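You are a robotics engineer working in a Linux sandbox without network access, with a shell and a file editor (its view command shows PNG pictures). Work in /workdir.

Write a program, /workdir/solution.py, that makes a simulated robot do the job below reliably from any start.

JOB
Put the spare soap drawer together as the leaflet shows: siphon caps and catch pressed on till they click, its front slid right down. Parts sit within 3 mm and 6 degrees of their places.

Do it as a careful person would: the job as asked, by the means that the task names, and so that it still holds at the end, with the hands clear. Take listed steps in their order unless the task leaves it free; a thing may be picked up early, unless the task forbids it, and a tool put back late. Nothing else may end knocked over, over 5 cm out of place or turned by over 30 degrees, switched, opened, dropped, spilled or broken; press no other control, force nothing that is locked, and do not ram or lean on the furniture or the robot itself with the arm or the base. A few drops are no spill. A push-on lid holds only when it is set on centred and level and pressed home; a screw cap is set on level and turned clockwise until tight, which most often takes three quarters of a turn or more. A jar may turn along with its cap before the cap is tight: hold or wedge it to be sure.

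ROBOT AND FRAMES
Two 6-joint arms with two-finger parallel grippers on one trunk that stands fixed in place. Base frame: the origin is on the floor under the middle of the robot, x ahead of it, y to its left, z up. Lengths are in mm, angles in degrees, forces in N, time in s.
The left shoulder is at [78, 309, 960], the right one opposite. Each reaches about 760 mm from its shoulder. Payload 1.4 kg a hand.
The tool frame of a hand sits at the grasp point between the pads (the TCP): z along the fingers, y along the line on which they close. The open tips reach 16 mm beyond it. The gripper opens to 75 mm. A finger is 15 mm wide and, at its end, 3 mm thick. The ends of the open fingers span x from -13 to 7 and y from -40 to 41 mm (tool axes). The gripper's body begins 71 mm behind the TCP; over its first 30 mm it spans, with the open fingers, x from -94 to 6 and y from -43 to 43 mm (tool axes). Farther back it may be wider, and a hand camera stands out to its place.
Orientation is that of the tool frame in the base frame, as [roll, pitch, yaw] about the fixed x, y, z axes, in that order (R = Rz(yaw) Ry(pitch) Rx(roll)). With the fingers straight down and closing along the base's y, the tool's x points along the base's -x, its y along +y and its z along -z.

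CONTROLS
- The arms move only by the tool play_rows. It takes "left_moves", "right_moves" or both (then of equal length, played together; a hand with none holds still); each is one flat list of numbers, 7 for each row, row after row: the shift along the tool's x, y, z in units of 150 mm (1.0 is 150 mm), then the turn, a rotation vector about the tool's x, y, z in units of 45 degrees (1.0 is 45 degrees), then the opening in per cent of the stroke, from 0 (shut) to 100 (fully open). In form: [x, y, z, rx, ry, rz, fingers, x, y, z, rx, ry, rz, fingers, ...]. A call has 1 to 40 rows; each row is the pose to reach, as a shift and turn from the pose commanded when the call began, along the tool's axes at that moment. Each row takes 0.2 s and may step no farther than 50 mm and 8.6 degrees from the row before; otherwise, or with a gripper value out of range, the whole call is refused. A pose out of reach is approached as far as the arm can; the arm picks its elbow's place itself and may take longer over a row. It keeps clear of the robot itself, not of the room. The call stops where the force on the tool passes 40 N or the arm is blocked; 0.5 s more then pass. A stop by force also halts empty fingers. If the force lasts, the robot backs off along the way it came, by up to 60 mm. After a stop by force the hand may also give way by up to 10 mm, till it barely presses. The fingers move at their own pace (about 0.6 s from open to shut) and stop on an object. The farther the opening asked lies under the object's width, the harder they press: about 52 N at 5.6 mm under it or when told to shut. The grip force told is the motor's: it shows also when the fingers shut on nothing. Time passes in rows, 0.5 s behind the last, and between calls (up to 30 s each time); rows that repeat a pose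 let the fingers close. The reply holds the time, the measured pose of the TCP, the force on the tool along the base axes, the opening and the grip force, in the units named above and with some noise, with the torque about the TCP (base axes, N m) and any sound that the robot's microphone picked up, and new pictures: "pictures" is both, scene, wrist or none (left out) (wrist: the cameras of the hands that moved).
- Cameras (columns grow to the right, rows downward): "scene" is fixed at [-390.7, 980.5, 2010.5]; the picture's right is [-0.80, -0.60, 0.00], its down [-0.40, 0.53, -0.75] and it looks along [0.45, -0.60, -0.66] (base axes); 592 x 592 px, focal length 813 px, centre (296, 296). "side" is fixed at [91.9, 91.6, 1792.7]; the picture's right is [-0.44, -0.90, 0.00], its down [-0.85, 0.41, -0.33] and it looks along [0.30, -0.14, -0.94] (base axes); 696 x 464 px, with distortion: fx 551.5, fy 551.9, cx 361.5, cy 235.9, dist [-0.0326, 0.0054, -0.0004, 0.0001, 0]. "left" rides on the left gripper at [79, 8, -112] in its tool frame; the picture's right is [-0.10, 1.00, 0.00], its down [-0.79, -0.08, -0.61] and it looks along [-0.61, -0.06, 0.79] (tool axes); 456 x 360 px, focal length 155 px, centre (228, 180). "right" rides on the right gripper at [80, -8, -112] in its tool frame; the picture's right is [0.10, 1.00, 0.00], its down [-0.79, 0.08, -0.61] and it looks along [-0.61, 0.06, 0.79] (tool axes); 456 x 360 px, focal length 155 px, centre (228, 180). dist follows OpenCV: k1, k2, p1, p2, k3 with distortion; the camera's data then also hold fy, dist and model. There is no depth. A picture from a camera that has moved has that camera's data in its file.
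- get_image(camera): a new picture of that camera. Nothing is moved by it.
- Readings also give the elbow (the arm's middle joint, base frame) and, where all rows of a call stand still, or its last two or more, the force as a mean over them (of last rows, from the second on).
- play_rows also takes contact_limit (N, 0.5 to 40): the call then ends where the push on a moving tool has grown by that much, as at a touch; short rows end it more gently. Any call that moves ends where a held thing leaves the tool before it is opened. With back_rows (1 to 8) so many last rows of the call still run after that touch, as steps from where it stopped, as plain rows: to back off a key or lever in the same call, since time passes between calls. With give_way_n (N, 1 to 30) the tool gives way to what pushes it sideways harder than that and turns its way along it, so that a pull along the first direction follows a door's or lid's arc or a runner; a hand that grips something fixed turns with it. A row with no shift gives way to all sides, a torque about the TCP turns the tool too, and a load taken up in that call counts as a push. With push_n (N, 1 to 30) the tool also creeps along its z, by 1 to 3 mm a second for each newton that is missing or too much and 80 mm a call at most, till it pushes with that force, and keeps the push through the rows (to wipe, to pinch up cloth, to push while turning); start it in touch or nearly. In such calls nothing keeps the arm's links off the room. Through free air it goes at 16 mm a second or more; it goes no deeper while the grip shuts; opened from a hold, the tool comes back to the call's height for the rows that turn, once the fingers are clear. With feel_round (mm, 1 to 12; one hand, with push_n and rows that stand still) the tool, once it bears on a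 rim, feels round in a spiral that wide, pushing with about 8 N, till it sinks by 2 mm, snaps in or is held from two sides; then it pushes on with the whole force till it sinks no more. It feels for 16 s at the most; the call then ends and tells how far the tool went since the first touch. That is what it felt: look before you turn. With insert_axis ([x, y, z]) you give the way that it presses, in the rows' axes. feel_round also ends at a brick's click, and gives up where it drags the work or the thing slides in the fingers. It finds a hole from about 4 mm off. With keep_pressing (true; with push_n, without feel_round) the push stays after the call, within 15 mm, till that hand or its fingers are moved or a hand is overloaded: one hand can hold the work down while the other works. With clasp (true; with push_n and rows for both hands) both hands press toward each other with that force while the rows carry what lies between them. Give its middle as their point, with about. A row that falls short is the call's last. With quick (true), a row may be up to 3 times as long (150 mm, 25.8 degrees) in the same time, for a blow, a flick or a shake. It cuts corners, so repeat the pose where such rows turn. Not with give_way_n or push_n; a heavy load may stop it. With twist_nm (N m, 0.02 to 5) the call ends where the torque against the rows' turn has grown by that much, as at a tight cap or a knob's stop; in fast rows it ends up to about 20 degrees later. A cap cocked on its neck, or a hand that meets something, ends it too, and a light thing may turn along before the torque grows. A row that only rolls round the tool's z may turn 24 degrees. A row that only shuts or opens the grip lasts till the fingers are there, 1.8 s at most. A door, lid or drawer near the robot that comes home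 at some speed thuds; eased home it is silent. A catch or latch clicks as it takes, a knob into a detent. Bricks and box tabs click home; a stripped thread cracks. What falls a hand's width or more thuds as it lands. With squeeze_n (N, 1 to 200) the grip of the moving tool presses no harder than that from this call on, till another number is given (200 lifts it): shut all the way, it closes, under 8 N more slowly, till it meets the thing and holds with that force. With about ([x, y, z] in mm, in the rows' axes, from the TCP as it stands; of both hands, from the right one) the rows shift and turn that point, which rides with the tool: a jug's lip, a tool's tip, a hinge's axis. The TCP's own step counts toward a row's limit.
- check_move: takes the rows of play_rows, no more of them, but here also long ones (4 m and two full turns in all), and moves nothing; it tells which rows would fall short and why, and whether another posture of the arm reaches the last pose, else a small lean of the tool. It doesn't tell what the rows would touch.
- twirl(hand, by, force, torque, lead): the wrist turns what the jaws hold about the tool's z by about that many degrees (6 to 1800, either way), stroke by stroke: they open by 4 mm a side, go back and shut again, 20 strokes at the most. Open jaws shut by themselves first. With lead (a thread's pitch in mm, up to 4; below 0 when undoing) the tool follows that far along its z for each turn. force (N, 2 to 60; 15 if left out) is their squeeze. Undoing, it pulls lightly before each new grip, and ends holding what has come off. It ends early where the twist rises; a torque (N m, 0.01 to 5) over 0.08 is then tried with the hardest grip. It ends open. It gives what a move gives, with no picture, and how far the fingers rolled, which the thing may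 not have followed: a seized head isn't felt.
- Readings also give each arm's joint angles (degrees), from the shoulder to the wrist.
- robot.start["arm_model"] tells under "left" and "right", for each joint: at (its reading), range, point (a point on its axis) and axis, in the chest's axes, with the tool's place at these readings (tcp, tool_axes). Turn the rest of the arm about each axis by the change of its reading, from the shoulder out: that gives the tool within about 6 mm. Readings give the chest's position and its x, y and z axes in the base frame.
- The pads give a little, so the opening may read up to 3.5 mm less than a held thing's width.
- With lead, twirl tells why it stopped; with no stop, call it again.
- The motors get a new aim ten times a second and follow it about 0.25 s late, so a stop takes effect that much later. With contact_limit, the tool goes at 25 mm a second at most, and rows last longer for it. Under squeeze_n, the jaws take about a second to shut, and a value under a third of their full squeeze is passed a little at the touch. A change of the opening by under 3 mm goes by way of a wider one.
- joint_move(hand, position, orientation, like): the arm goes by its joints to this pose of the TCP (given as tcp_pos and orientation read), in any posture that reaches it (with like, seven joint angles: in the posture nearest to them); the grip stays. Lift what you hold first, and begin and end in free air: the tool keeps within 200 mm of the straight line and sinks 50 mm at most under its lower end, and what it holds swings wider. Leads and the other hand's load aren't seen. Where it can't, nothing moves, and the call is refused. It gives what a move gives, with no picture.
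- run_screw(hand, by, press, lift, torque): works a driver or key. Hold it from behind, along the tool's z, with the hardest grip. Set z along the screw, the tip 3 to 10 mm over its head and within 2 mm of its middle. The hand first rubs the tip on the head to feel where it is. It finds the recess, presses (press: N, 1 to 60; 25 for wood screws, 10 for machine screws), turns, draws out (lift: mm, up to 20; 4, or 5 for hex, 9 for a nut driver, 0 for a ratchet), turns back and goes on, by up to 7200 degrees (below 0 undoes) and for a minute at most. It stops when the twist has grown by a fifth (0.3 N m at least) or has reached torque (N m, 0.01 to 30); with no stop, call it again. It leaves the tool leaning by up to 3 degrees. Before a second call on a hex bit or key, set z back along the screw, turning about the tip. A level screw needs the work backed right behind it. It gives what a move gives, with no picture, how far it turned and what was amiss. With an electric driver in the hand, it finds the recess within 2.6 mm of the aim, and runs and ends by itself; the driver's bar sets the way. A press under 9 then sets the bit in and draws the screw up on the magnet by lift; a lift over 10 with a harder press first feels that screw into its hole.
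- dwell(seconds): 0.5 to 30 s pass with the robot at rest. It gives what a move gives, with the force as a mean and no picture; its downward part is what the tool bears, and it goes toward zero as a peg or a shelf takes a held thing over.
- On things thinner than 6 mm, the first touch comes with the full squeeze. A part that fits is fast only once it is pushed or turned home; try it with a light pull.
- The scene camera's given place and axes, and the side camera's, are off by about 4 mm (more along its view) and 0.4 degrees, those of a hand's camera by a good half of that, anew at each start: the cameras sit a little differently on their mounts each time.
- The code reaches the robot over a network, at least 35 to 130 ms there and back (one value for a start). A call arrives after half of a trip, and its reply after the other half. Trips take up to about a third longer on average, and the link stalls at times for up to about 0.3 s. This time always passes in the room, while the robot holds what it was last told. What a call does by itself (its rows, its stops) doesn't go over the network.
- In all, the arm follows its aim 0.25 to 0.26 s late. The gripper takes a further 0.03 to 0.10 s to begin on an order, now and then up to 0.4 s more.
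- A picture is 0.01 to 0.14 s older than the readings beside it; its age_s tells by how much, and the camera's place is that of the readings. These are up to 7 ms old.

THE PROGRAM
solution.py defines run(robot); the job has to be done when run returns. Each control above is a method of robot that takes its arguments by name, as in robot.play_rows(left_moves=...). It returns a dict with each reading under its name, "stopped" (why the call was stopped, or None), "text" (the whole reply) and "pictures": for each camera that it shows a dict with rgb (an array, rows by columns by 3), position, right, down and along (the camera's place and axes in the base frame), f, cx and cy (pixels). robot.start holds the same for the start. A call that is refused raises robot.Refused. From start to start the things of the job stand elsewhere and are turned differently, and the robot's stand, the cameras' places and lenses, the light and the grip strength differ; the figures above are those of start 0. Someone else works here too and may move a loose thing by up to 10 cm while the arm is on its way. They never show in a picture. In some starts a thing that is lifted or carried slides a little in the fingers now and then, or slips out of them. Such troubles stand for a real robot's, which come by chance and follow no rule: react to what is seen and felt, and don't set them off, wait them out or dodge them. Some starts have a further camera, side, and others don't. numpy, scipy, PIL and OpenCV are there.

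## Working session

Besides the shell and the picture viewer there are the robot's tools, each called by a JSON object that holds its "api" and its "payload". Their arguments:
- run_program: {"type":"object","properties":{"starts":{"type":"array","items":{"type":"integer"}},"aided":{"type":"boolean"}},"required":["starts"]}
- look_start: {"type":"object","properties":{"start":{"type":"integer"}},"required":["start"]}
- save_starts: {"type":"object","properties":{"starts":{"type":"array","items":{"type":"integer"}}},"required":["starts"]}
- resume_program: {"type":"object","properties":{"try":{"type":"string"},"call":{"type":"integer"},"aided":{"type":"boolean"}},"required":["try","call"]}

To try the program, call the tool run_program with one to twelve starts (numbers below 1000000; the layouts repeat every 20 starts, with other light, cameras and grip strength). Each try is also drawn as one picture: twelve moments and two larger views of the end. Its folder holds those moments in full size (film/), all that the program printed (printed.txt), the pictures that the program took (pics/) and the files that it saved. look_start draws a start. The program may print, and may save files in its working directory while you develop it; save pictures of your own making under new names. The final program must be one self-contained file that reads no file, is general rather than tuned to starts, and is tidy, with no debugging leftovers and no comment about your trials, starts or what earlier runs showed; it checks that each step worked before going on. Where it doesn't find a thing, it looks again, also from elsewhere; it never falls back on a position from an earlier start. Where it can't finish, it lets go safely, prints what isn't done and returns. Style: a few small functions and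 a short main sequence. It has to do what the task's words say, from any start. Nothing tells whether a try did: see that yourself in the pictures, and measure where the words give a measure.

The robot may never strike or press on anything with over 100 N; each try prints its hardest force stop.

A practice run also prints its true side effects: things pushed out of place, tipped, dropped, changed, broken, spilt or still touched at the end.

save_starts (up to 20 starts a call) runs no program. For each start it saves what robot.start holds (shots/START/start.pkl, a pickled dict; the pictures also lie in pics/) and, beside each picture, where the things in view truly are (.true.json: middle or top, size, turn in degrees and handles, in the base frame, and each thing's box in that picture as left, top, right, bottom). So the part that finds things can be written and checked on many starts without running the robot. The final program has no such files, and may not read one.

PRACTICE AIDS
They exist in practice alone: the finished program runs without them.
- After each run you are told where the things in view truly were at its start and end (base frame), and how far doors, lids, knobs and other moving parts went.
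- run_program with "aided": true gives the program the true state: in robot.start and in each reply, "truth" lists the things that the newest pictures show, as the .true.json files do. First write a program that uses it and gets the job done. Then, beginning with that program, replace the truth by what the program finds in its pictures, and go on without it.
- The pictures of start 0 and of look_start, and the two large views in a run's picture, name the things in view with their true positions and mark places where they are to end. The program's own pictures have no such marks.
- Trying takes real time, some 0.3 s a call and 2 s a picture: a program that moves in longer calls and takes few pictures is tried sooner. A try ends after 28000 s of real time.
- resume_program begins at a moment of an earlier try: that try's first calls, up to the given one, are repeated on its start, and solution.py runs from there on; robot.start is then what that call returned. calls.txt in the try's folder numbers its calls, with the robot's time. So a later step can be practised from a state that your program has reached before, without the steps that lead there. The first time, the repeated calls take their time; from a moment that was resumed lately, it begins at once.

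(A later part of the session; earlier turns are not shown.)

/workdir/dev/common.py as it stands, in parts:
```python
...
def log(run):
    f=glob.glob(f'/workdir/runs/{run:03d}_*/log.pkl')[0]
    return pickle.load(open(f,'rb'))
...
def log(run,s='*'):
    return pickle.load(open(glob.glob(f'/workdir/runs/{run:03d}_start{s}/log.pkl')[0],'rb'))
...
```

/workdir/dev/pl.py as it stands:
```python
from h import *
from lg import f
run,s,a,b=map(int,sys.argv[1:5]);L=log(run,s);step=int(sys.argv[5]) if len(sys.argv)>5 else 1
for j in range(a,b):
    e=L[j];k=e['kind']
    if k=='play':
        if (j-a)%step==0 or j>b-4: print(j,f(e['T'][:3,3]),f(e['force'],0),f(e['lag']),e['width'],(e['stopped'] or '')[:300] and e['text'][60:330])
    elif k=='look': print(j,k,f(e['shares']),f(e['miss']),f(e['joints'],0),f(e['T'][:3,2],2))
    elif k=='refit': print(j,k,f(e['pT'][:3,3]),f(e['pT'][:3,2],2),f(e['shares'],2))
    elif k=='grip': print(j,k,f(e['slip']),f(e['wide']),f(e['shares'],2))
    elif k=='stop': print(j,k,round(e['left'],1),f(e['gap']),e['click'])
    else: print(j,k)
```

View /workdir/runs/029_start6002/film.png

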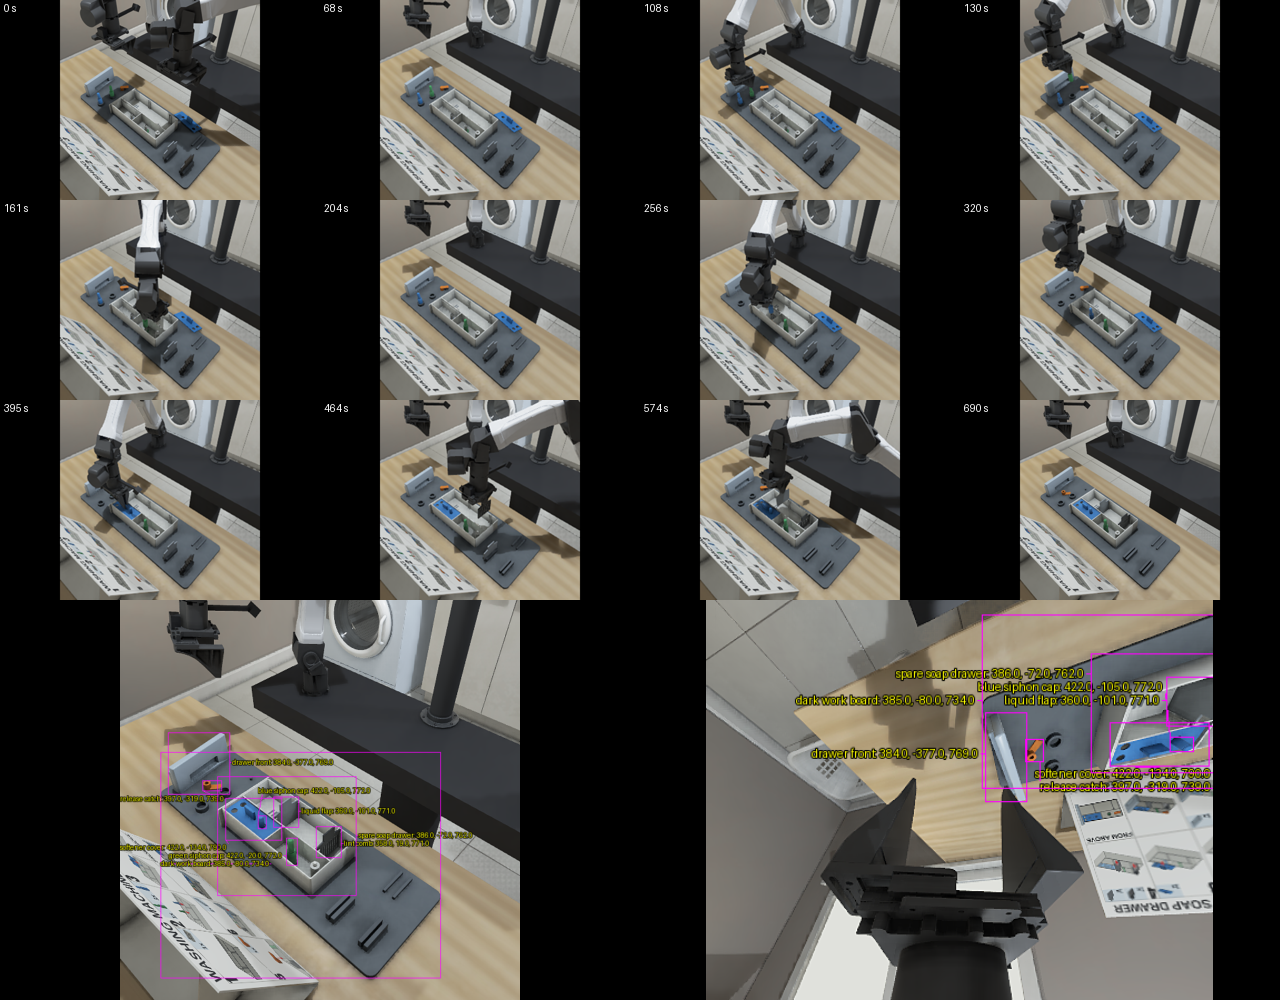

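```bash
cd /workdir/dev; python vw.py 29 6 60 4 6002:487,487r,486r,484r,482r,14r,14 2>&1 | tail -3; python - <<'E'
from h import *
L=log(29,6002)
for i,e in enumerate(L):
    if e.get('truth') and (i<20 or i>380):
        for x in e['truth']:
            if 'catch' in x['name']: print(i,e['t'],x['centre'],x['yaw'],x['tilt'],x.get('foot_top_z'))
print(L[487]['pT'].round(2))
E
```

```text
4 8.3 [317.0, -280.0, 739.0] 144.0 0 [730.0, 748.0]
6 30.6 [317.0, -280.0, 739.0] 144.0 0 [730.0, 748.0]
8 32.6 [317.0, -280.0, 739.0] 144.0 0 [730.0, 748.0]
10 35.1 [317.0, -280.0, 739.0] 144.0 0 [730.0, 748.0]
11 35.1 [317.0, -280.0, 739.0] 144.0 0 [730.0, 748.0]
12 35.1 [317.0, -280.0, 739.0] 144.0 0 [730.0, 748.0]
13 35.1 [317.0, -280.0, 739.0] 144.0 0 [730.0, 748.0]
14 35.1 [317.0, -280.0, 739.0] 144.0 0 [730.0, 748.0]
15 35.1 [317.0, -280.0, 739.0] 144.0 0 [730.0, 748.0]
19 72.9 [317.0, -280.0, 739.0] 144.0 0 [730.0, 748.0]
383 540.3 [317.0, -280.0, 739.0] 144.0 0 [730.0, 748.0]
384 540.3 [317.0, -280.0, 739.0] 144.0 0 [730.0, 748.0]
393 551.0 [317.0, -280.0, 739.0] 144.0 0 [730.0, 748.0]
394 551.0 [317.0, -280.0, 739.0] 144.0 0 [730.0, 748.0]
408 568.4 [317.0, -280.0, 739.0] 144.0 0 [730.0, 748.0]
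410 568.4 [317.0, -280.0, 739.0] 144.0 0 [730.0, 748.0]
421 582.0 [317.0, -280.0, 739.0] 144.0 0 [730.0, 748.0]
423 582.0 [317.0, -280.0, 739.0] 144.0 0 [730.0, 748.0]
461 633.2 [317.0, -280.0, 739.0] 144.0 0 [730.0, 748.0]
462 633.2 [317.0, -280.0, 739.0] 144.0 0 [730.0, 748.0]
471 650.0 [400.0, -314.0, 742.0] 141.0 150 [729.0, 755.0]
472 650.0 [400.0, -314.0, 742.0] 141.0 150 [729.0, 755.0]
482 664.4 [397.0, -319.0, 739.0] 141.0 179 [729.0, 748.0]
484 666.6 [397.0, -319.0, 739.0] 141.0 179 [729.0, 748.0]
486 669.1 [397.0, -319.0, 739.0] 141.0 179 [729.0, 748.0]
487 669.1 [397.0, -319.0, 739.0] 141.0 179 [729.0, 748.0]
[[  -0.79    0.61    0.04  405.38]
 [   0.62    0.79   -0.   -322.17]
 [  -0.03    0.03   -1.    748.42]
 [   0.      0.      0.      1.  ]]
```

View /workdir/v/a.png

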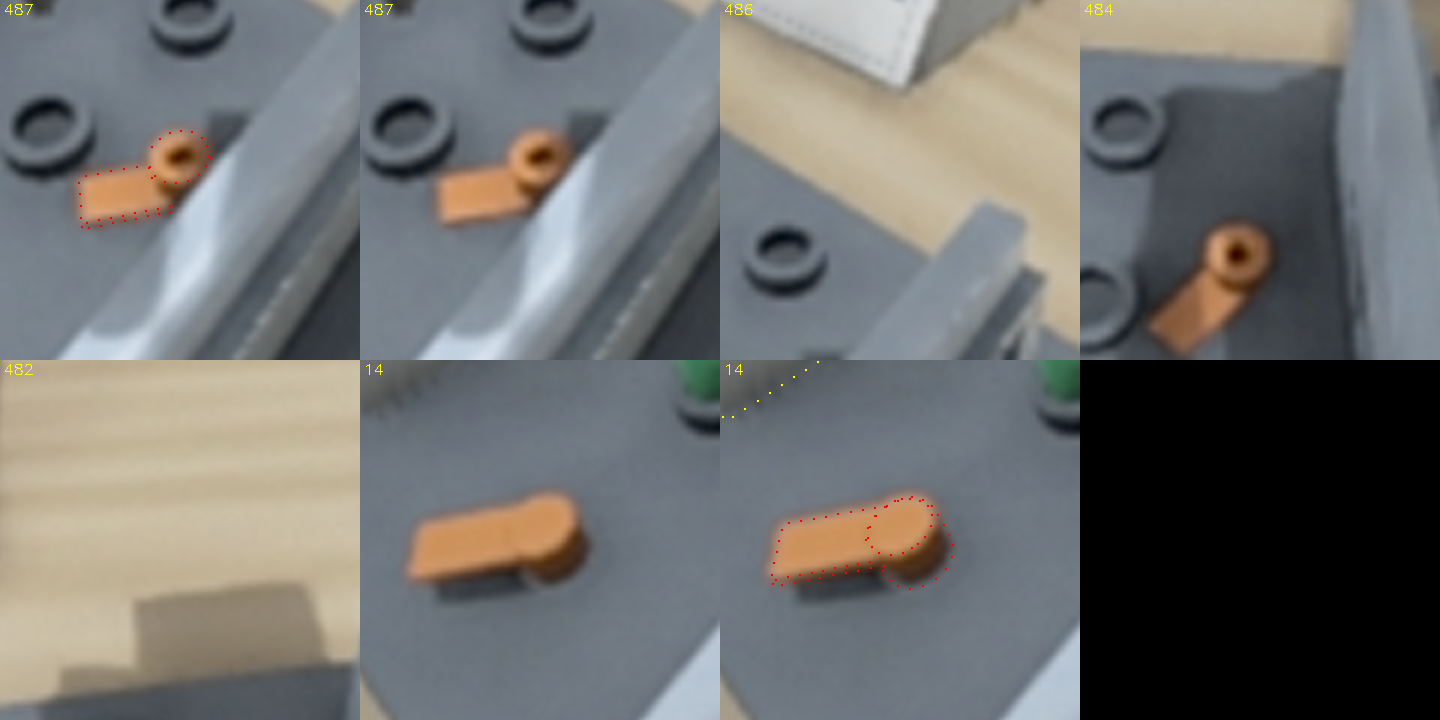

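```bash
cd /workdir/dev; python lg.py 29 6013 1 585 830; python pl.py 29 6013 620 712; cat t98.py
```

```text
== start 6013 t 2821 cpu 535

#585 catch r11 STOP: L588[0.9 0.6][0.8 -0.2 -1.0] r589:0.71 L599[1.0 1.0][0.0 0.0 0.0] r600:0.79 U607[-0.4 -0.1 -0.9] w16.7 L624[0.9 0.6][-0.8 -1.4 -1.9] g625[0.3 0.1 -0.0][-2.5 4.8 -4.3][0.68 0.60 0.69] r626:0.68
#643 catch l5: L646[0.8 0.7][5.0 0.4 10.9]!3 r647:0.73 L655[1.0 1.0][0.0 0.0 0.0] r656:0.62 U661[0.8 0.1 -4.8] TROUBLE662 the hand is caught on something L671[0.7 0.9][4.5 -1.6 -3.2] L673[0.9 0.7][0.5 -1.1 0.9] L675[0.9 0.7][-0.3 -1.1 1.2] F676catch:0.82
#679 catch l8: L682[0.9 0.5][-0.8 -2.9 1.9] r683:0.62 L694[1.0 1.0][0.0 0.0 0.0] r695:0.63 U699[0.2 0.0 -3.6] w16.9 L707[0.8 0.9][1.1 3.7 -1.9] G708[-3.7 4.8 -7.4][-3.7 4.8 -7.4][0.53 0.65 0.53] r709:0.65 L718[0.9 0.8][0.3 0.5 -0.7] g719[0.5 -0.1 -0.1][-2.3 5.1 -2.8][0.55 0.48 0.42] r720:0.55 s751:-8.5 L756[0.8 0.8][-1.1 -0.2 -0.3] g757[-0.0 -0.0 0.0][-3.0 4.4 -4.7][0.64 0.59 0.51] r758:0.64 s766:16.3 L773[0.9 0.8][-0.6 1.2 -0.1] g774[0.1 -0.1 -0.0][-2.8 5.3 -3.3][0.59 0.52 0.45] r775:0.59 s792:-9.1 U800[0.7 -0.5 2.4] L801[0.8 0.8][-0.8 -0.9 0.3] g802[0.2 -0.2 -0.1][-3.1 4.3 -5.4][0.49 0.51 0.45] r803:0.49
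620 [368.0 -288.8 848.6] [0 1 -2] [-0.0 -0.7 -1.2 1.4 -0.1 -0.1] 16.7 
621 [416.0 -78.3 869.6] [-4 -2 -0] [0.4 0.7 -0.9 0.6 0.2 0.4] 16.7 
622 [291.9 143.5 856.8] [2 4 0] [0.4 0.5 -0.9 0.9 0.0 0.3] 16.7 
623 [291.9 145.4 781.5] [0 1 1] [0.2 0.9 -0.5 0.6 -0.1 0.2] 16.7 
624 look [0.9 0.6] [-0.8 -1.4 -1.9 -1.1 -0.2 0.0] [64 57 64 43 89 -6] [0.07 0.21 -0.98]
625 grip [0.3 -0.0 0.1 -0.1 -0.0 -0.6] [-2.5 0.2 4.8 -0.2 -4.3 -0.6] [0.68 0.60 0.69]
626 refit [292.8 145.5 752.7] [-0.01 0.00 1.00] [0.68]
627 [290.1 142.1 773.5] [-0 -2 1] [0.3 0.8 -0.6 0.6 -0.2 0.3] 16.7 
628 [288.4 141.0 766.8] [-2 -2 1] [0.3 0.5 -0.8 0.3 -0.4 0.5] 16.7 
629 [289.3 145.1 763.2] [2 2 1] [0.4 0.5 -0.7 0.6 -0.4 0.2] 16.7 
630 [289.8 145.1 761.2] [-1 -1 -0] [0.4 0.8 -0.7 0.6 -0.4 0.2] 16.7 
631 [289.3 144.6 756.9] [-0 -1 2] [0.5 0.7 -0.6 0.6 -0.4 0.1] 16.7 
632 [288.4 144.7 752.6] [-0 -2 0] [0.4 0.6 -0.5 0.5 -0.4 0.1] 16.7 
633 [288.8 145.4 749.8] [1 1 1] [0.4 0.7 -0.4 0.5 -0.4 0.1] 16.7 
634 [289.1 145.6 748.3] [1 1 3] [0.4 0.9 -0.4 0.5 -0.5 0.1] 16.7 
635 [291.1 144.6 748.5] [-1 -0 2] [0.2 0.1 -0.2 0.2 -0.1 0.0] 16.7 
636 [290.8 144.2 747.0] [-0 1 -1] [0.2 0.1 -0.5 0.5 -0.1 0.0] 30.1 
637 [289.9 140.0 754.1] [-1 -1 -1] [0.2 -1.1 -1.2 1.0 -0.0 0.1] 30.1 
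638 [288.1 134.8 768.3] [1 1 -1] [0.1 -1.3 -0.8 0.8 -0.0 0.0] 30.1 
639 [286.9 130.2 833.9] [0 2 -2] [0.1 -0.3 -2.6 2.1 -0.0 0.2] 30.1 
640 [432.0 -216.3 934.6] [1 0 -0] [0.2 -0.5 -0.3 0.8 -0.2 0.1] 30.1 
641 [260.0 -431.6 957.7] [3 -3 1] [0.3 -0.1 -0.4 0.7 -0.0 0.2] 30.1 
642 [259.2 -431.8 957.4] [1 -0 1] [0.4 -0.1 -0.5 0.6 -0.0 0.2] 30.1 
643 plan
644 [290.4 145.0 848.6] [-0 2 0] [0.4 0.1 0.2 -0.1 0.4 0.1] 30.2 
645 [290.8 144.1 780.3] [0 -0 1] [0.3 0.0 0.4 -0.3 0.4 0.0] 30.2 
646 look [0.8 0.7] [5.0 0.4 10.9 -0.3 0.8 0.2] [29 21 131 29 95 99] [0.02 0.06 -1.00]
647 refit [290.7 149.6 722.6] [-0.01 -0.06 1.00] [0.73]
648 [292.5 147.1 764.0] [1 1 2] [0.9 0.1 0.3 -0.2 0.4 0.8] 30.2 
649 [289.6 145.5 761.0] [-0 2 2] [0.7 0.1 0.1 0.2 0.5 0.2] 30.2 
650 settle
651 [286.7 146.7 753.4] [-1 1 2] [0.5 0.1 -0.0 -0.2 0.3 -0.1] 30.2 
652 [290.3 145.1 749.2] [-2 0 1] [0.5 0.1 0.2 -0.1 0.3 -0.0] 30.2 
653 [288.6 145.5 746.8] [-0 0 1] [0.4 0.3 0.2 -0.2 0.2 -0.1] 30.2 
654 [288.7 145.9 745.5] [-1 0 3] [0.4 0.4 0.3 -0.5 0.2 -0.1] 30.2 
655 look [1.0 1.0] [0.0 0.0 0.0 0.0 0.0 0.0] [32 29 132 22 99 104] [0.02 0.13 -0.99]
656 refit [291.4 150.7 722.7] [-0.01 -0.06 1.00] [0.62]
657 [289.1 146.1 745.5] [0 1 3] [0.3 0.4 0.4 -1.0 0.2 -0.5] 30.2 
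658 [289.3 146.5 745.5] [-1 1 4] [0.2 0.5 0.5 -1.3 0.2 -0.4] 30.2 
659 settle
660 [289.5 146.4 745.5] [0 0 7] [0.2 1.0 0.6 -2.1 0.3 -0.4] 30.2 
661 settle
662 trouble
663 [289.3 146.6 745.7] [-1 -0 1] [0.0 0.0 0.0 -0.2 0.0 -0.1] 30.2 
664 [289.3 146.6 745.6] [-1 -1 0] [0.0 0.0 0.0 -0.1 0.0 -0.1] 30.2 
665 [289.0 152.1 761.6] [2 -2 -2] [0.1 -1.0 -0.1 0.4 0.1 -0.4] 30.2 
666 [287.2 154.5 784.2] [-0 -0 -2] [0.2 -1.2 -0.1 0.3 -0.0 -0.1] 30.2 
667 [285.8 156.2 844.6] [-0 -0 -0] [0.2 -0.7 -0.4 0.5 0.0 -0.0] 30.2 
668 [258.7 431.4 953.5] [1 0 -0] [0.2 -0.6 -0.9 1.0 -0.5 -0.4] 30.2 
669 [258.7 431.5 953.5] [-0 -0 -1] [0.2 -0.6 -0.9 1.0 -0.5 -0.5] 30.2 
670 [443.8 141.9 896.3] [-4 2 -0] [0.6 0.2 -0.1 -0.2 0.3 -0.0] 75.1 
671 look [0.7 0.9] [4.5 -1.6 -3.2 0.4 0.6 -0.2] [23 36 77 60 97 36] [0.16 0.04 -0.99]
672 [405.4 189.5 896.7] [-0 -1 -0] [0.2 -0.1 0.4 -0.2 -0.1 -0.3] 75.1 
673 look [0.9 0.7] [0.5 -1.1 0.9 0.3 0.2 0.1] [17 40 73 76 89 16] [-0.14 0.00 -0.99]
674 [434.2 239.7 890.5] [4 -1 -0] [0.2 -1.2 0.5 -0.2 -0.0 -0.4] 75.1 
675 look [0.9 0.7] [-0.3 -1.1 1.2 0.7 0.6 0.1] [12 28 90 54 88 -24] [0.13 -0.10 -0.99]
676 find
677 [261.0 432.5 958.2] [-0 0 0] [0.6 -0.6 0.1 0.4 0.3 0.4] 75.1 
678 [261.0 432.6 958.2] [0 -0 1] [0.5 -0.6 0.1 0.4 0.2 0.3] 75.1 
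679 plan
680 [293.8 143.6 850.2] [-2 -0 1] [0.6 0.0 0.7 -0.6 0.5 0.5] 30.0 
681 [294.5 143.6 781.0] [0 -0 1] [0.7 -0.0 0.7 -0.5 0.5 0.3] 30.0 
682 look [0.9 0.5] [-0.8 -2.9 1.9 -0.2 -0.5 -0.2] [30 21 131 28 95 103] [0.02 0.06 -1.00]
683 refit [291.5 149.8 721.5] [0.00 -0.00 1.00] [0.62]
684 [293.1 145.5 763.5] [0 0 1] [0.3 0.2 0.4 -0.3 0.4 -0.2] 30.0 
685 [289.1 148.1 759.6] [-1 -0 1] [0.6 -0.0 0.0 0.0 0.7 0.2] 30.0 
686 [289.8 147.5 760.0] [0 0 -2] [0.5 -0.8 -0.1 0.2 0.5 0.2] 30.0 
687 [290.0 147.6 760.3] [-0 0 -1] [0.5 -1.0 -0.0 0.1 0.4 0.3] 30.0 
688 settle
689 [292.0 146.1 759.5] [-1 0 2] [0.6 0.1 0.1 -0.7 0.4 0.4] 30.0 
690 [292.8 145.4 752.9] [-3 1 1] [0.6 0.2 0.1 -0.1 0.5 0.1] 30.0 
691 [291.1 146.6 747.6] [0 -0 1] [0.5 0.1 0.2 -0.0 0.4 -0.2] 30.0 
692 [290.1 147.2 745.5] [-0 1 1] [0.6 0.2 0.2 -0.2 0.4 -0.1] 30.0 
693 [290.2 147.3 744.1] [-0 1 2] [0.6 0.5 0.1 -0.2 0.3 -0.2] 29.9 
694 look [1.0 1.0] [0.0 0.0 0.0 0.0 0.0 0.0] [29 28 133 20 95 102] [0.02 0.07 -1.00]
695 refit [291.1 149.9 721.8] [0.00 -0.00 1.00] [0.63]
696 settle
697 [290.0 147.0 744.0] [-1 2 5] [0.6 0.9 0.1 -0.7 0.3 -0.6] 30.0 
698 [289.9 146.7 743.7] [-2 2 9] [0.6 1.4 0.2 -1.4 0.3 -0.1] 30.0 
699 settle
700 [288.4 147.0 743.9] [-1 2 9] [0.6 1.4 0.3 -1.7 0.5 0.2] 16.9 
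701 shut
702 [286.9 148.8 768.9] [1 0 -2] [0.2 -1.1 -0.1 0.4 0.1 -0.0] 16.9 
703 [285.1 150.4 848.4] [0 0 -2] [0.1 -0.6 -0.5 0.5 0.0 -0.0] 16.9 
704 [375.7 99.6 873.7] [-3 2 0] [0.5 0.2 -0.1 0.3 -0.3 -0.6] 16.9 
705 [477.0 59.7 856.1] [-5 3 -0] [0.8 0.5 -0.1 0.1 0.1 -0.4] 16.9 
706 [478.7 58.6 850.9] [1 -1 0] [0.8 0.1 1.2 -0.6 0.0 -0.4] 16.9 
707 look [0.8 0.9] [1.1 3.7 -1.9 0.5 0.3 0.5] [34 61 43 74 88 -56] [0.01 -0.08 -1.00]
708 grip [-3.7 -0.3 4.8 0.1 -7.4 0.7] [-3.7 -0.3 4.8 0.1 -7.4 0.7] [0.53 0.65 0.53]
709 refit [479.9 55.8 821.9] [-0.01 0.13 0.99] [0.65]
710 [471.9 57.0 839.2] [-6 6 -0] [0.6 0.5 -0.4 0.3 0.4 0.2] 16.9 
711 [472.5 56.2 836.2] [-2 2 -1] [0.8 0.9 -0.8 0.5 0.7 0.4] 16.9 
from vw import *
# truth against belief for the held part
def tp(name,t):
    TC={'green cap':((0,0,34.5),0),'blue cap':((0,0,34.5),0),'catch':((11.5,0,9),0),'flap':((0,0,37),90),'comb':((0,0,37),90),'cover':((0,0,14),0),'front':((0,0,39),0)}
    return np.array(t['centre']),TC[name][0]
TN={'green cap':'green siphon cap','blue cap':'blue siphon cap','cover':'softener cover','comb':'lint comb','flap':'liquid flap','catch':'release catch','front':'drawer front'}
run,s,lo,hi=map(int,sys.argv[1:5]);L=log(run,s)
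def things(e):
    t=e.get('truth') or [];return {x['name']:x for x in (t if isinstance(t,list) else t.get('things',[]))}
O=None
for e in L:
    t=things(e)
    if 'liquid flap' in t: O=np.array(t['liquid flap']['centre'])-(50,200,0);O[2]=730;break
for i in range(lo,hi):
    if i<len(L) and L[i]['kind']=='refit':
        e=L[i];t=things(e).get(TN[e['part']]);B=e['poses'][0][1];T=e['pT']
        if t: c,o=tp(e['part'],t);print(i,e['part'],'belief',apply(T,o)-B[:3,3],'tilt',turn_of(T@inv(upright(T)))[:2],'yaw %.1f'%turn_of(upright(T))[2],'truth',c-O,t['tilt'],t['yaw'],'drawer',change(B,e['poses'][1][1])[[0,1,5]])
```

```bash
cd /workdir/dev; python t98.py 29 6013 585 1000; python vw.py 29 4 90 4 6013:647,656,683,695,709,720,758,775,803,803r,709r,720r 2>&1 | tail -3
```

```text
589 catch belief [ -45.81 -208.52    9.83] tilt [ 0.18 -0.16] yaw 28.3 truth [ -46. -208.    9.] 0 29.0 drawer [ 0.2  -0.28  0.01]
600 catch belief [ -46.3  -208.71   10.26] tilt [ 0.19 -0.13] yaw 28.0 truth [ -46. -208.    9.] 0 29.0 drawer [ 0.2  -0.28  0.01]
626 catch belief [-137.58  228.15   30.98] tilt [-0.03 -0.6 ] yaw 72.0 truth [-138.  227.   30.] 1 74.0 drawer [ 0.18 -0.43  0.09]
647 catch belief [-140.04  231.8     1.44] tilt [ 3.44 -0.57] yaw 73.7 truth [-139.  230.   -1.] 0 74.0 drawer [ 3.78 -1.11 -0.58]
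656 catch belief [-139.23  232.78    1.56] tilt [ 3.45 -0.61] yaw 73.1 truth [-139.  230.   -1.] 0 74.0 drawer [ 3.78 -1.11 -0.58]
683 catch belief [-139.18  232.47   -0.31] tilt [0.11 0.12] yaw 73.9 truth [-139.  230.   -1.] 0 74.0 drawer [ 1.88 -0.71 -0.25]
695 catch belief [-139.48  232.58    0.08] tilt [0.15 0.13] yaw 73.2 truth [-139.  230.   -1.] 0 74.0 drawer [ 1.88 -0.71 -0.25]
709 catch belief [ 46.05 117.16 101.51] tilt [-7.22 -0.42] yaw -89.2 truth [ 45. 123. 108.] 1 -88.0 drawer [ 1.31 -0.13 -0.08]
720 catch belief [ 37.69 111.85  78.83] tilt [-0.23 -0.11] yaw -92.9 truth [ 38. 116.  86.] 8 -89.0 drawer [ 1.03 -0.11  0.01]
758 catch belief [ 37.24 110.84  78.28] tilt [-0.28  0.47] yaw -87.2 truth [ 36. 115.  86.] 8 -86.0 drawer [0.69 0.22 0.04]
775 catch belief [ 37.91 112.1   78.68] tilt [-0.04 -0.24] yaw -90.1 truth [ 38. 117.  86.] 8 -88.0 drawer [ 0.5   0.22 -0.02]
803 catch belief [ 36.82 113.06  76.73] tilt [-0.18 -0.04] yaw -88.7 truth [ 36. 117.  84.] 8 -88.0 drawer [0.51 0.32 0.02]
840 catch belief [ 38.55 113.53  79.51] tilt [ 0.19 -0.15] yaw -93.6 truth [ 39. 118.  87.] 8 -89.0 drawer [0.72 0.27 0.01]
883 catch belief [ 37.4  112.74  79.47] tilt [ 0.   -0.19] yaw -87.4 truth [ 37. 118.  87.] 7 -86.0 drawer [0.64 0.81 0.02]
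915 catch belief [ 37.37 110.07  78.  ] tilt [0.17 0.06] yaw -87.9 truth [ 37. 115.  85.] 8 -88.0 drawer [ 0.65  1.17 -0.05]
944 catch belief [ 36.45 114.34  79.17] tilt [-0.14  0.65] yaw -90.3 truth [ 36. 118.  86.] 8 -90.0 drawer [ 1.    1.21 -0.03]
996 catch belief [  0.58 180.47   9.73] tilt [1.49 0.23] yaw 85.1 truth [  0. 183.   9.] 90 85.0 drawer [ 0.97  0.02 -0.04]
```

View /workdir/v/a.png

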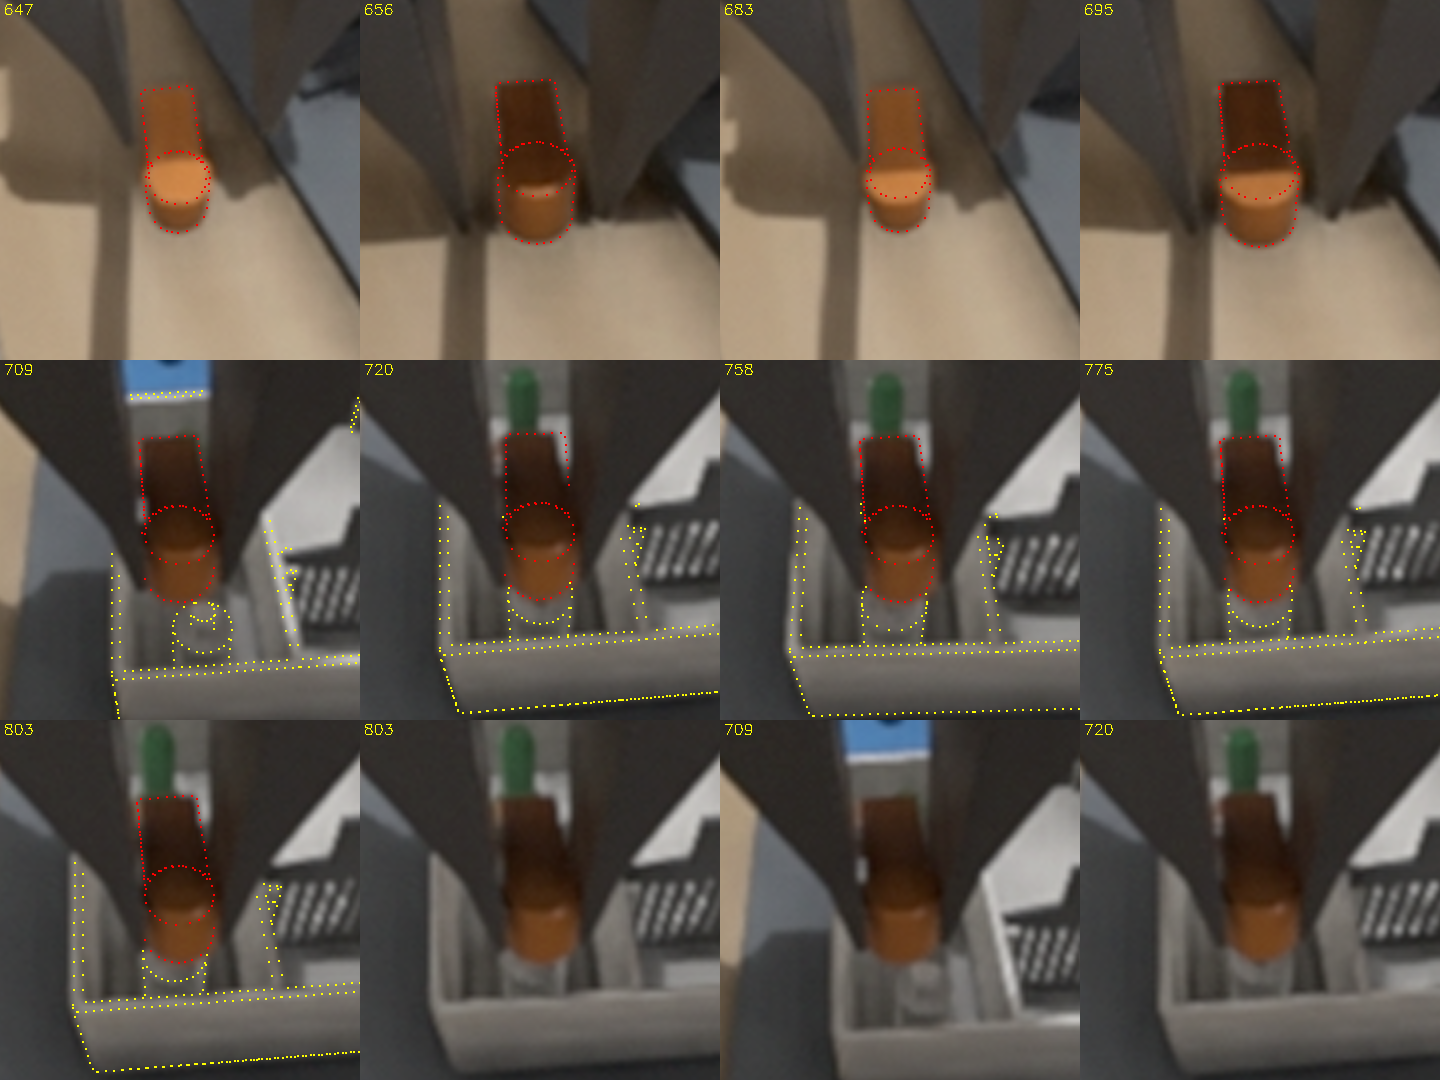

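```bash
cd /workdir/dev; python pl.py 29 6013 968 998; python vw.py 29 6 60 4 6013:989,989r,988r,986r,996,996r,1011,1011r 2>&1 | tail -3; cat h.py; ls
```

```text
968 [473.1 60.4 810.8] [2 -2 14] [0.3 2.8 1.9 -4.5 -2.0 -0.1] 16.9 
969 [472.9 60.1 810.6] [1 0 12] [0.2 3.3 1.4 -4.3 -2.4 -0.2] 16.9 
970 [473.4 61.2 810.1] [-4 3 14] [0.3 4.0 0.7 -3.9 -2.8 -0.2] 16.9 
971 [473.4 60.9 810.0] [-1 0 14] [0.3 4.4 0.6 -3.9 -3.1 -0.2] 16.9 
972 [473.0 60.5 809.8] [1 0 16] [0.3 5.3 -0.7 -3.2 -3.5 -0.1] 16.9 
973 [471.8 65.1 804.3] [4 -4 3] [0.4 -0.5 -0.4 -0.0 0.0 0.0] 16.9 
974 stop -8.9 [-0.2 5.4 -8.9 0.6 0.0 0.3] False
975 [465.9 70.9 817.4] [0 -0 -1] [0.1 -0.8 -1.8 0.3 -0.1 -0.1] 16.9 
976 trouble
977 [460.5 76.8 809.2] [4 -3 0] [0.3 -0.3 -1.7 0.1 0.2 -0.0] 16.9 
978 [455.8 81.8 804.6] [-7 3 0] [0.2 -0.2 -1.0 -0.4 0.2 -0.1] 16.9 
979 [449.2 87.1 798.1] [-5 4 0] [0.1 -0.4 -1.2 -0.4 0.1 -0.2] 16.9 
980 [449.2 86.6 798.2] [2 -0 1] [0.1 -0.2 -1.4 -0.2 0.1 -0.2] 30.1 
981 [447.6 84.4 812.9] [-6 5 -0] [0.5 0.2 -1.8 -0.1 0.0 0.3] 30.1 
982 [256.9 432.2 965.5] [3 1 1] [-0.8 -1.0 2.1 -2.7 -2.4 -0.5] 30.1 
983 [440.4 144.7 890.8] [-5 2 -1] [0.6 -0.7 0.0 -1.2 -0.1 0.0] 74.8 
984 look [0.9 0.9] [0.9 2.0 1.8 -0.4 0.1 0.0] [22 36 77 61 97 36] [0.14 0.06 -0.99]
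985 [400.4 190.9 894.0] [-4 2 -1] [-0.0 -0.5 0.1 -1.0 -0.8 -0.7] 74.8 
986 look [0.9 0.8] [1.0 -0.1 -0.1 -0.0 -0.3 -0.1] [17 40 73 76 90 16] [-0.16 0.02 -0.99]
987 [428.9 243.3 888.7] [3 -1 1] [0.2 -1.5 0.6 -1.6 -1.1 -0.6] 74.8 
988 look [0.8 0.7] [-1.2 -1.9 -0.4 0.4 0.2 -0.2] [12 29 90 56 88 -24] [0.10 -0.07 -0.99]
989 find
990 [259.3 433.7 964.5] [2 1 0] [-0.3 -0.8 1.7 -1.6 -1.8 0.0] 74.8 
991 [259.3 433.7 964.4] [1 0 0] [-0.3 -0.8 1.7 -1.6 -1.8 0.0] 74.8 
992 plan
993 [427.6 104.9 842.0] [-3 2 0] [0.5 -0.3 -0.7 -1.1 -0.0 0.3] 30.4 
994 [430.8 103.0 789.4] [-0 0 1] [0.5 0.1 0.1 -1.5 0.0 0.3] 30.4 
995 look [0.8 0.9] [-0.7 -2.6 -1.3 0.4 -0.9 0.3] [26 44 89 50 95 109] [-0.02 0.08 -1.00]
996 refit [433.5 97.6 731.2] [0.00 -0.03 1.00] [0.39]
997 trouble
from common import *
import time,sys
np.set_printoptions(suppress=True,linewidth=220,precision=2)
for f in sorted(glob.glob('/workdir/src/[a-z]_*.py')): exec(compile(open(f).read(),f,'exec'))
def debug(*a,**k): pass
def rtcp(r,h):
    T=np.eye(4);T[:3,:3]=Rotation.from_euler('xyz',r[h+'_orientation'],degrees=True).as_matrix();T[:3,3]=r[h+'_tcp_pos'];return T
def pcam(p):
    T=np.eye(4);T[:3,:3]=Rotation.from_matrix(np.c_[p['right'],p['down'],p['along']]).as_matrix();T[:3,3]=p['position'];return T
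def draw(v,bodies,k=3,crop=None,spacing=2,gamma=1):
    im=cv2.resize((255*(v.rgb/255)**gamma).astype(np.uint8),None,fx=k,fy=k,interpolation=cv2.INTER_CUBIC)
    for b,col in zip(bodies,itertools.cycle([(255,0,0),(255,255,0),(255,0,255),(0,255,255)])):
        P,n=v.edge_points(b,spacing)
        for x,y in v.project(P)*k: im[int(y):int(y)+1+(k>3),int(x):int(x)+1+(k>3)]=col
    if crop is not None:
        x,y,w,h=[int(c) for c in crop];x=int(np.clip(x-w//2,0,456-w));y=int(np.clip(y-h//2,0,360-h));im=im[y*k:(y+h)*k,x*k:(x+w)*k]
    return flip(im)
NAMES={'green siphon cap':(lambda:cap_solids(GREEN),(0,0,34.5),0),'blue siphon cap':(lambda:cap_solids(BLUE),(0,0,34.5),0),'release catch':(catch_solids,(11.5,0,9),0),'liquid flap':(lambda:plate_solids(SLATE),(0,0,37),90),'lint comb':(lambda:plate_solids(BLACK),(0,0,37),90),'softener cover':(cover_solids,(0,0,14),0),'drawer front':(front_solids,(0,0,39),0)}
def truepose(t):
    T=pose(t['centre'],(0,0,t['yaw']+NAMES[t['name']][2]))@pose(-np.array(NAMES[t['name']][1]))
    if t['tilt']==0: T[2,3]=t['foot_top_z'][0]
    return T
def views9(tags=None,starts=S9):
    import common
    lock={(s,tag):T for s,tag,c,T,left,q in pickle.load(open('/workdir/dev/lock9.pkl','rb'))};BS,DS=board_solids(),drawer_solids();SS={n:x[0]() for n,x in NAMES.items()}
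    for s in starts:
        O=common.board(s);tr=truth(s)
        for tag,c,p,r in pics(9,None,s):
            if tag=='start' or (tags and tag not in tags): continue
            T=lock[s,tag];H=T@inv(pcam(p))@rtcp(r,c)
            v=View(p,T,[Body(BS,pose(O)),Body(DS,pose(O)),Body(finger_solids(75,1 if c=='right' else -1),H),Body(palm_solids(75),H)])
            v.parts={n:Body(SS[n],truepose(tr[n])) for n in NAMES if n in tr};v.s,v.tag,v.tr,v.O=s,tag,tr,O
            yield v
D.pkl
D68.pkl
D70.pkl
R.npy
V10.pkl
ba.py
ba1.pkl
base0.py
base1.py
common.py
drop.py
e1.py
e2.py
e3.py
e4.py
e5.py
e6.py
e7.py
e8.py
ed.py
f1.txt
f2.txt
flip_cover.pkl
flip_front.pkl
flip_front0.pkl
flip_front1.pkl
grips0.pkl
grips1.pkl
h.py
kin.py
lg.py
lock9.pkl
m1.py
mk.sh
mkres.py
model.py
pl.py
pre.py
refits.pkl
seq.pkl
sf.py
solution_017.py
t1.py
t10.py
t100.py
t101.py
t102.py
t103.py
t104.py
t105.py
t106.py
t11.py
t12.py
t13.py
t14.py
t15.py
t16.py
t17.py
t18.py
t19.py
t2.py
t20.py
t21.py
t22.py
t23.py
t24.py
t25.py
t26.py
t27.py
t3.py
t30.py
t31.py
t32.py
t33.py
t34.py
t35.py
t36.py
t37.py
t38.py
t39.py
t4.py
t40.py
t41.py
t42.py
t43.py
t44.py
t45.py
t46.py
t47.py
t48.py
t49.py
t5.py
t50.py
t51.py
t52.py
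t53.py
t54.py
t55.py
t56.py
t57.py
t58.py
t59.py
t6.py
t60.py
t61.py
t62.py
t63.py
t64.py
t65.py
t66.py
t67.py
t68.py
t69.py
t7.py
t70.py
t71.py
t72.py
t73.py
t74.py
t75.py
t76.py
t77.py
t78.py
t79.py
t8.py
t80.py
t9.py
t90.py
t91.py
t92.py
t93.py
t94.py
t95.py
t96.py
t97.py
t98.py
t99.py
vis.py
vw.py
x.py
```

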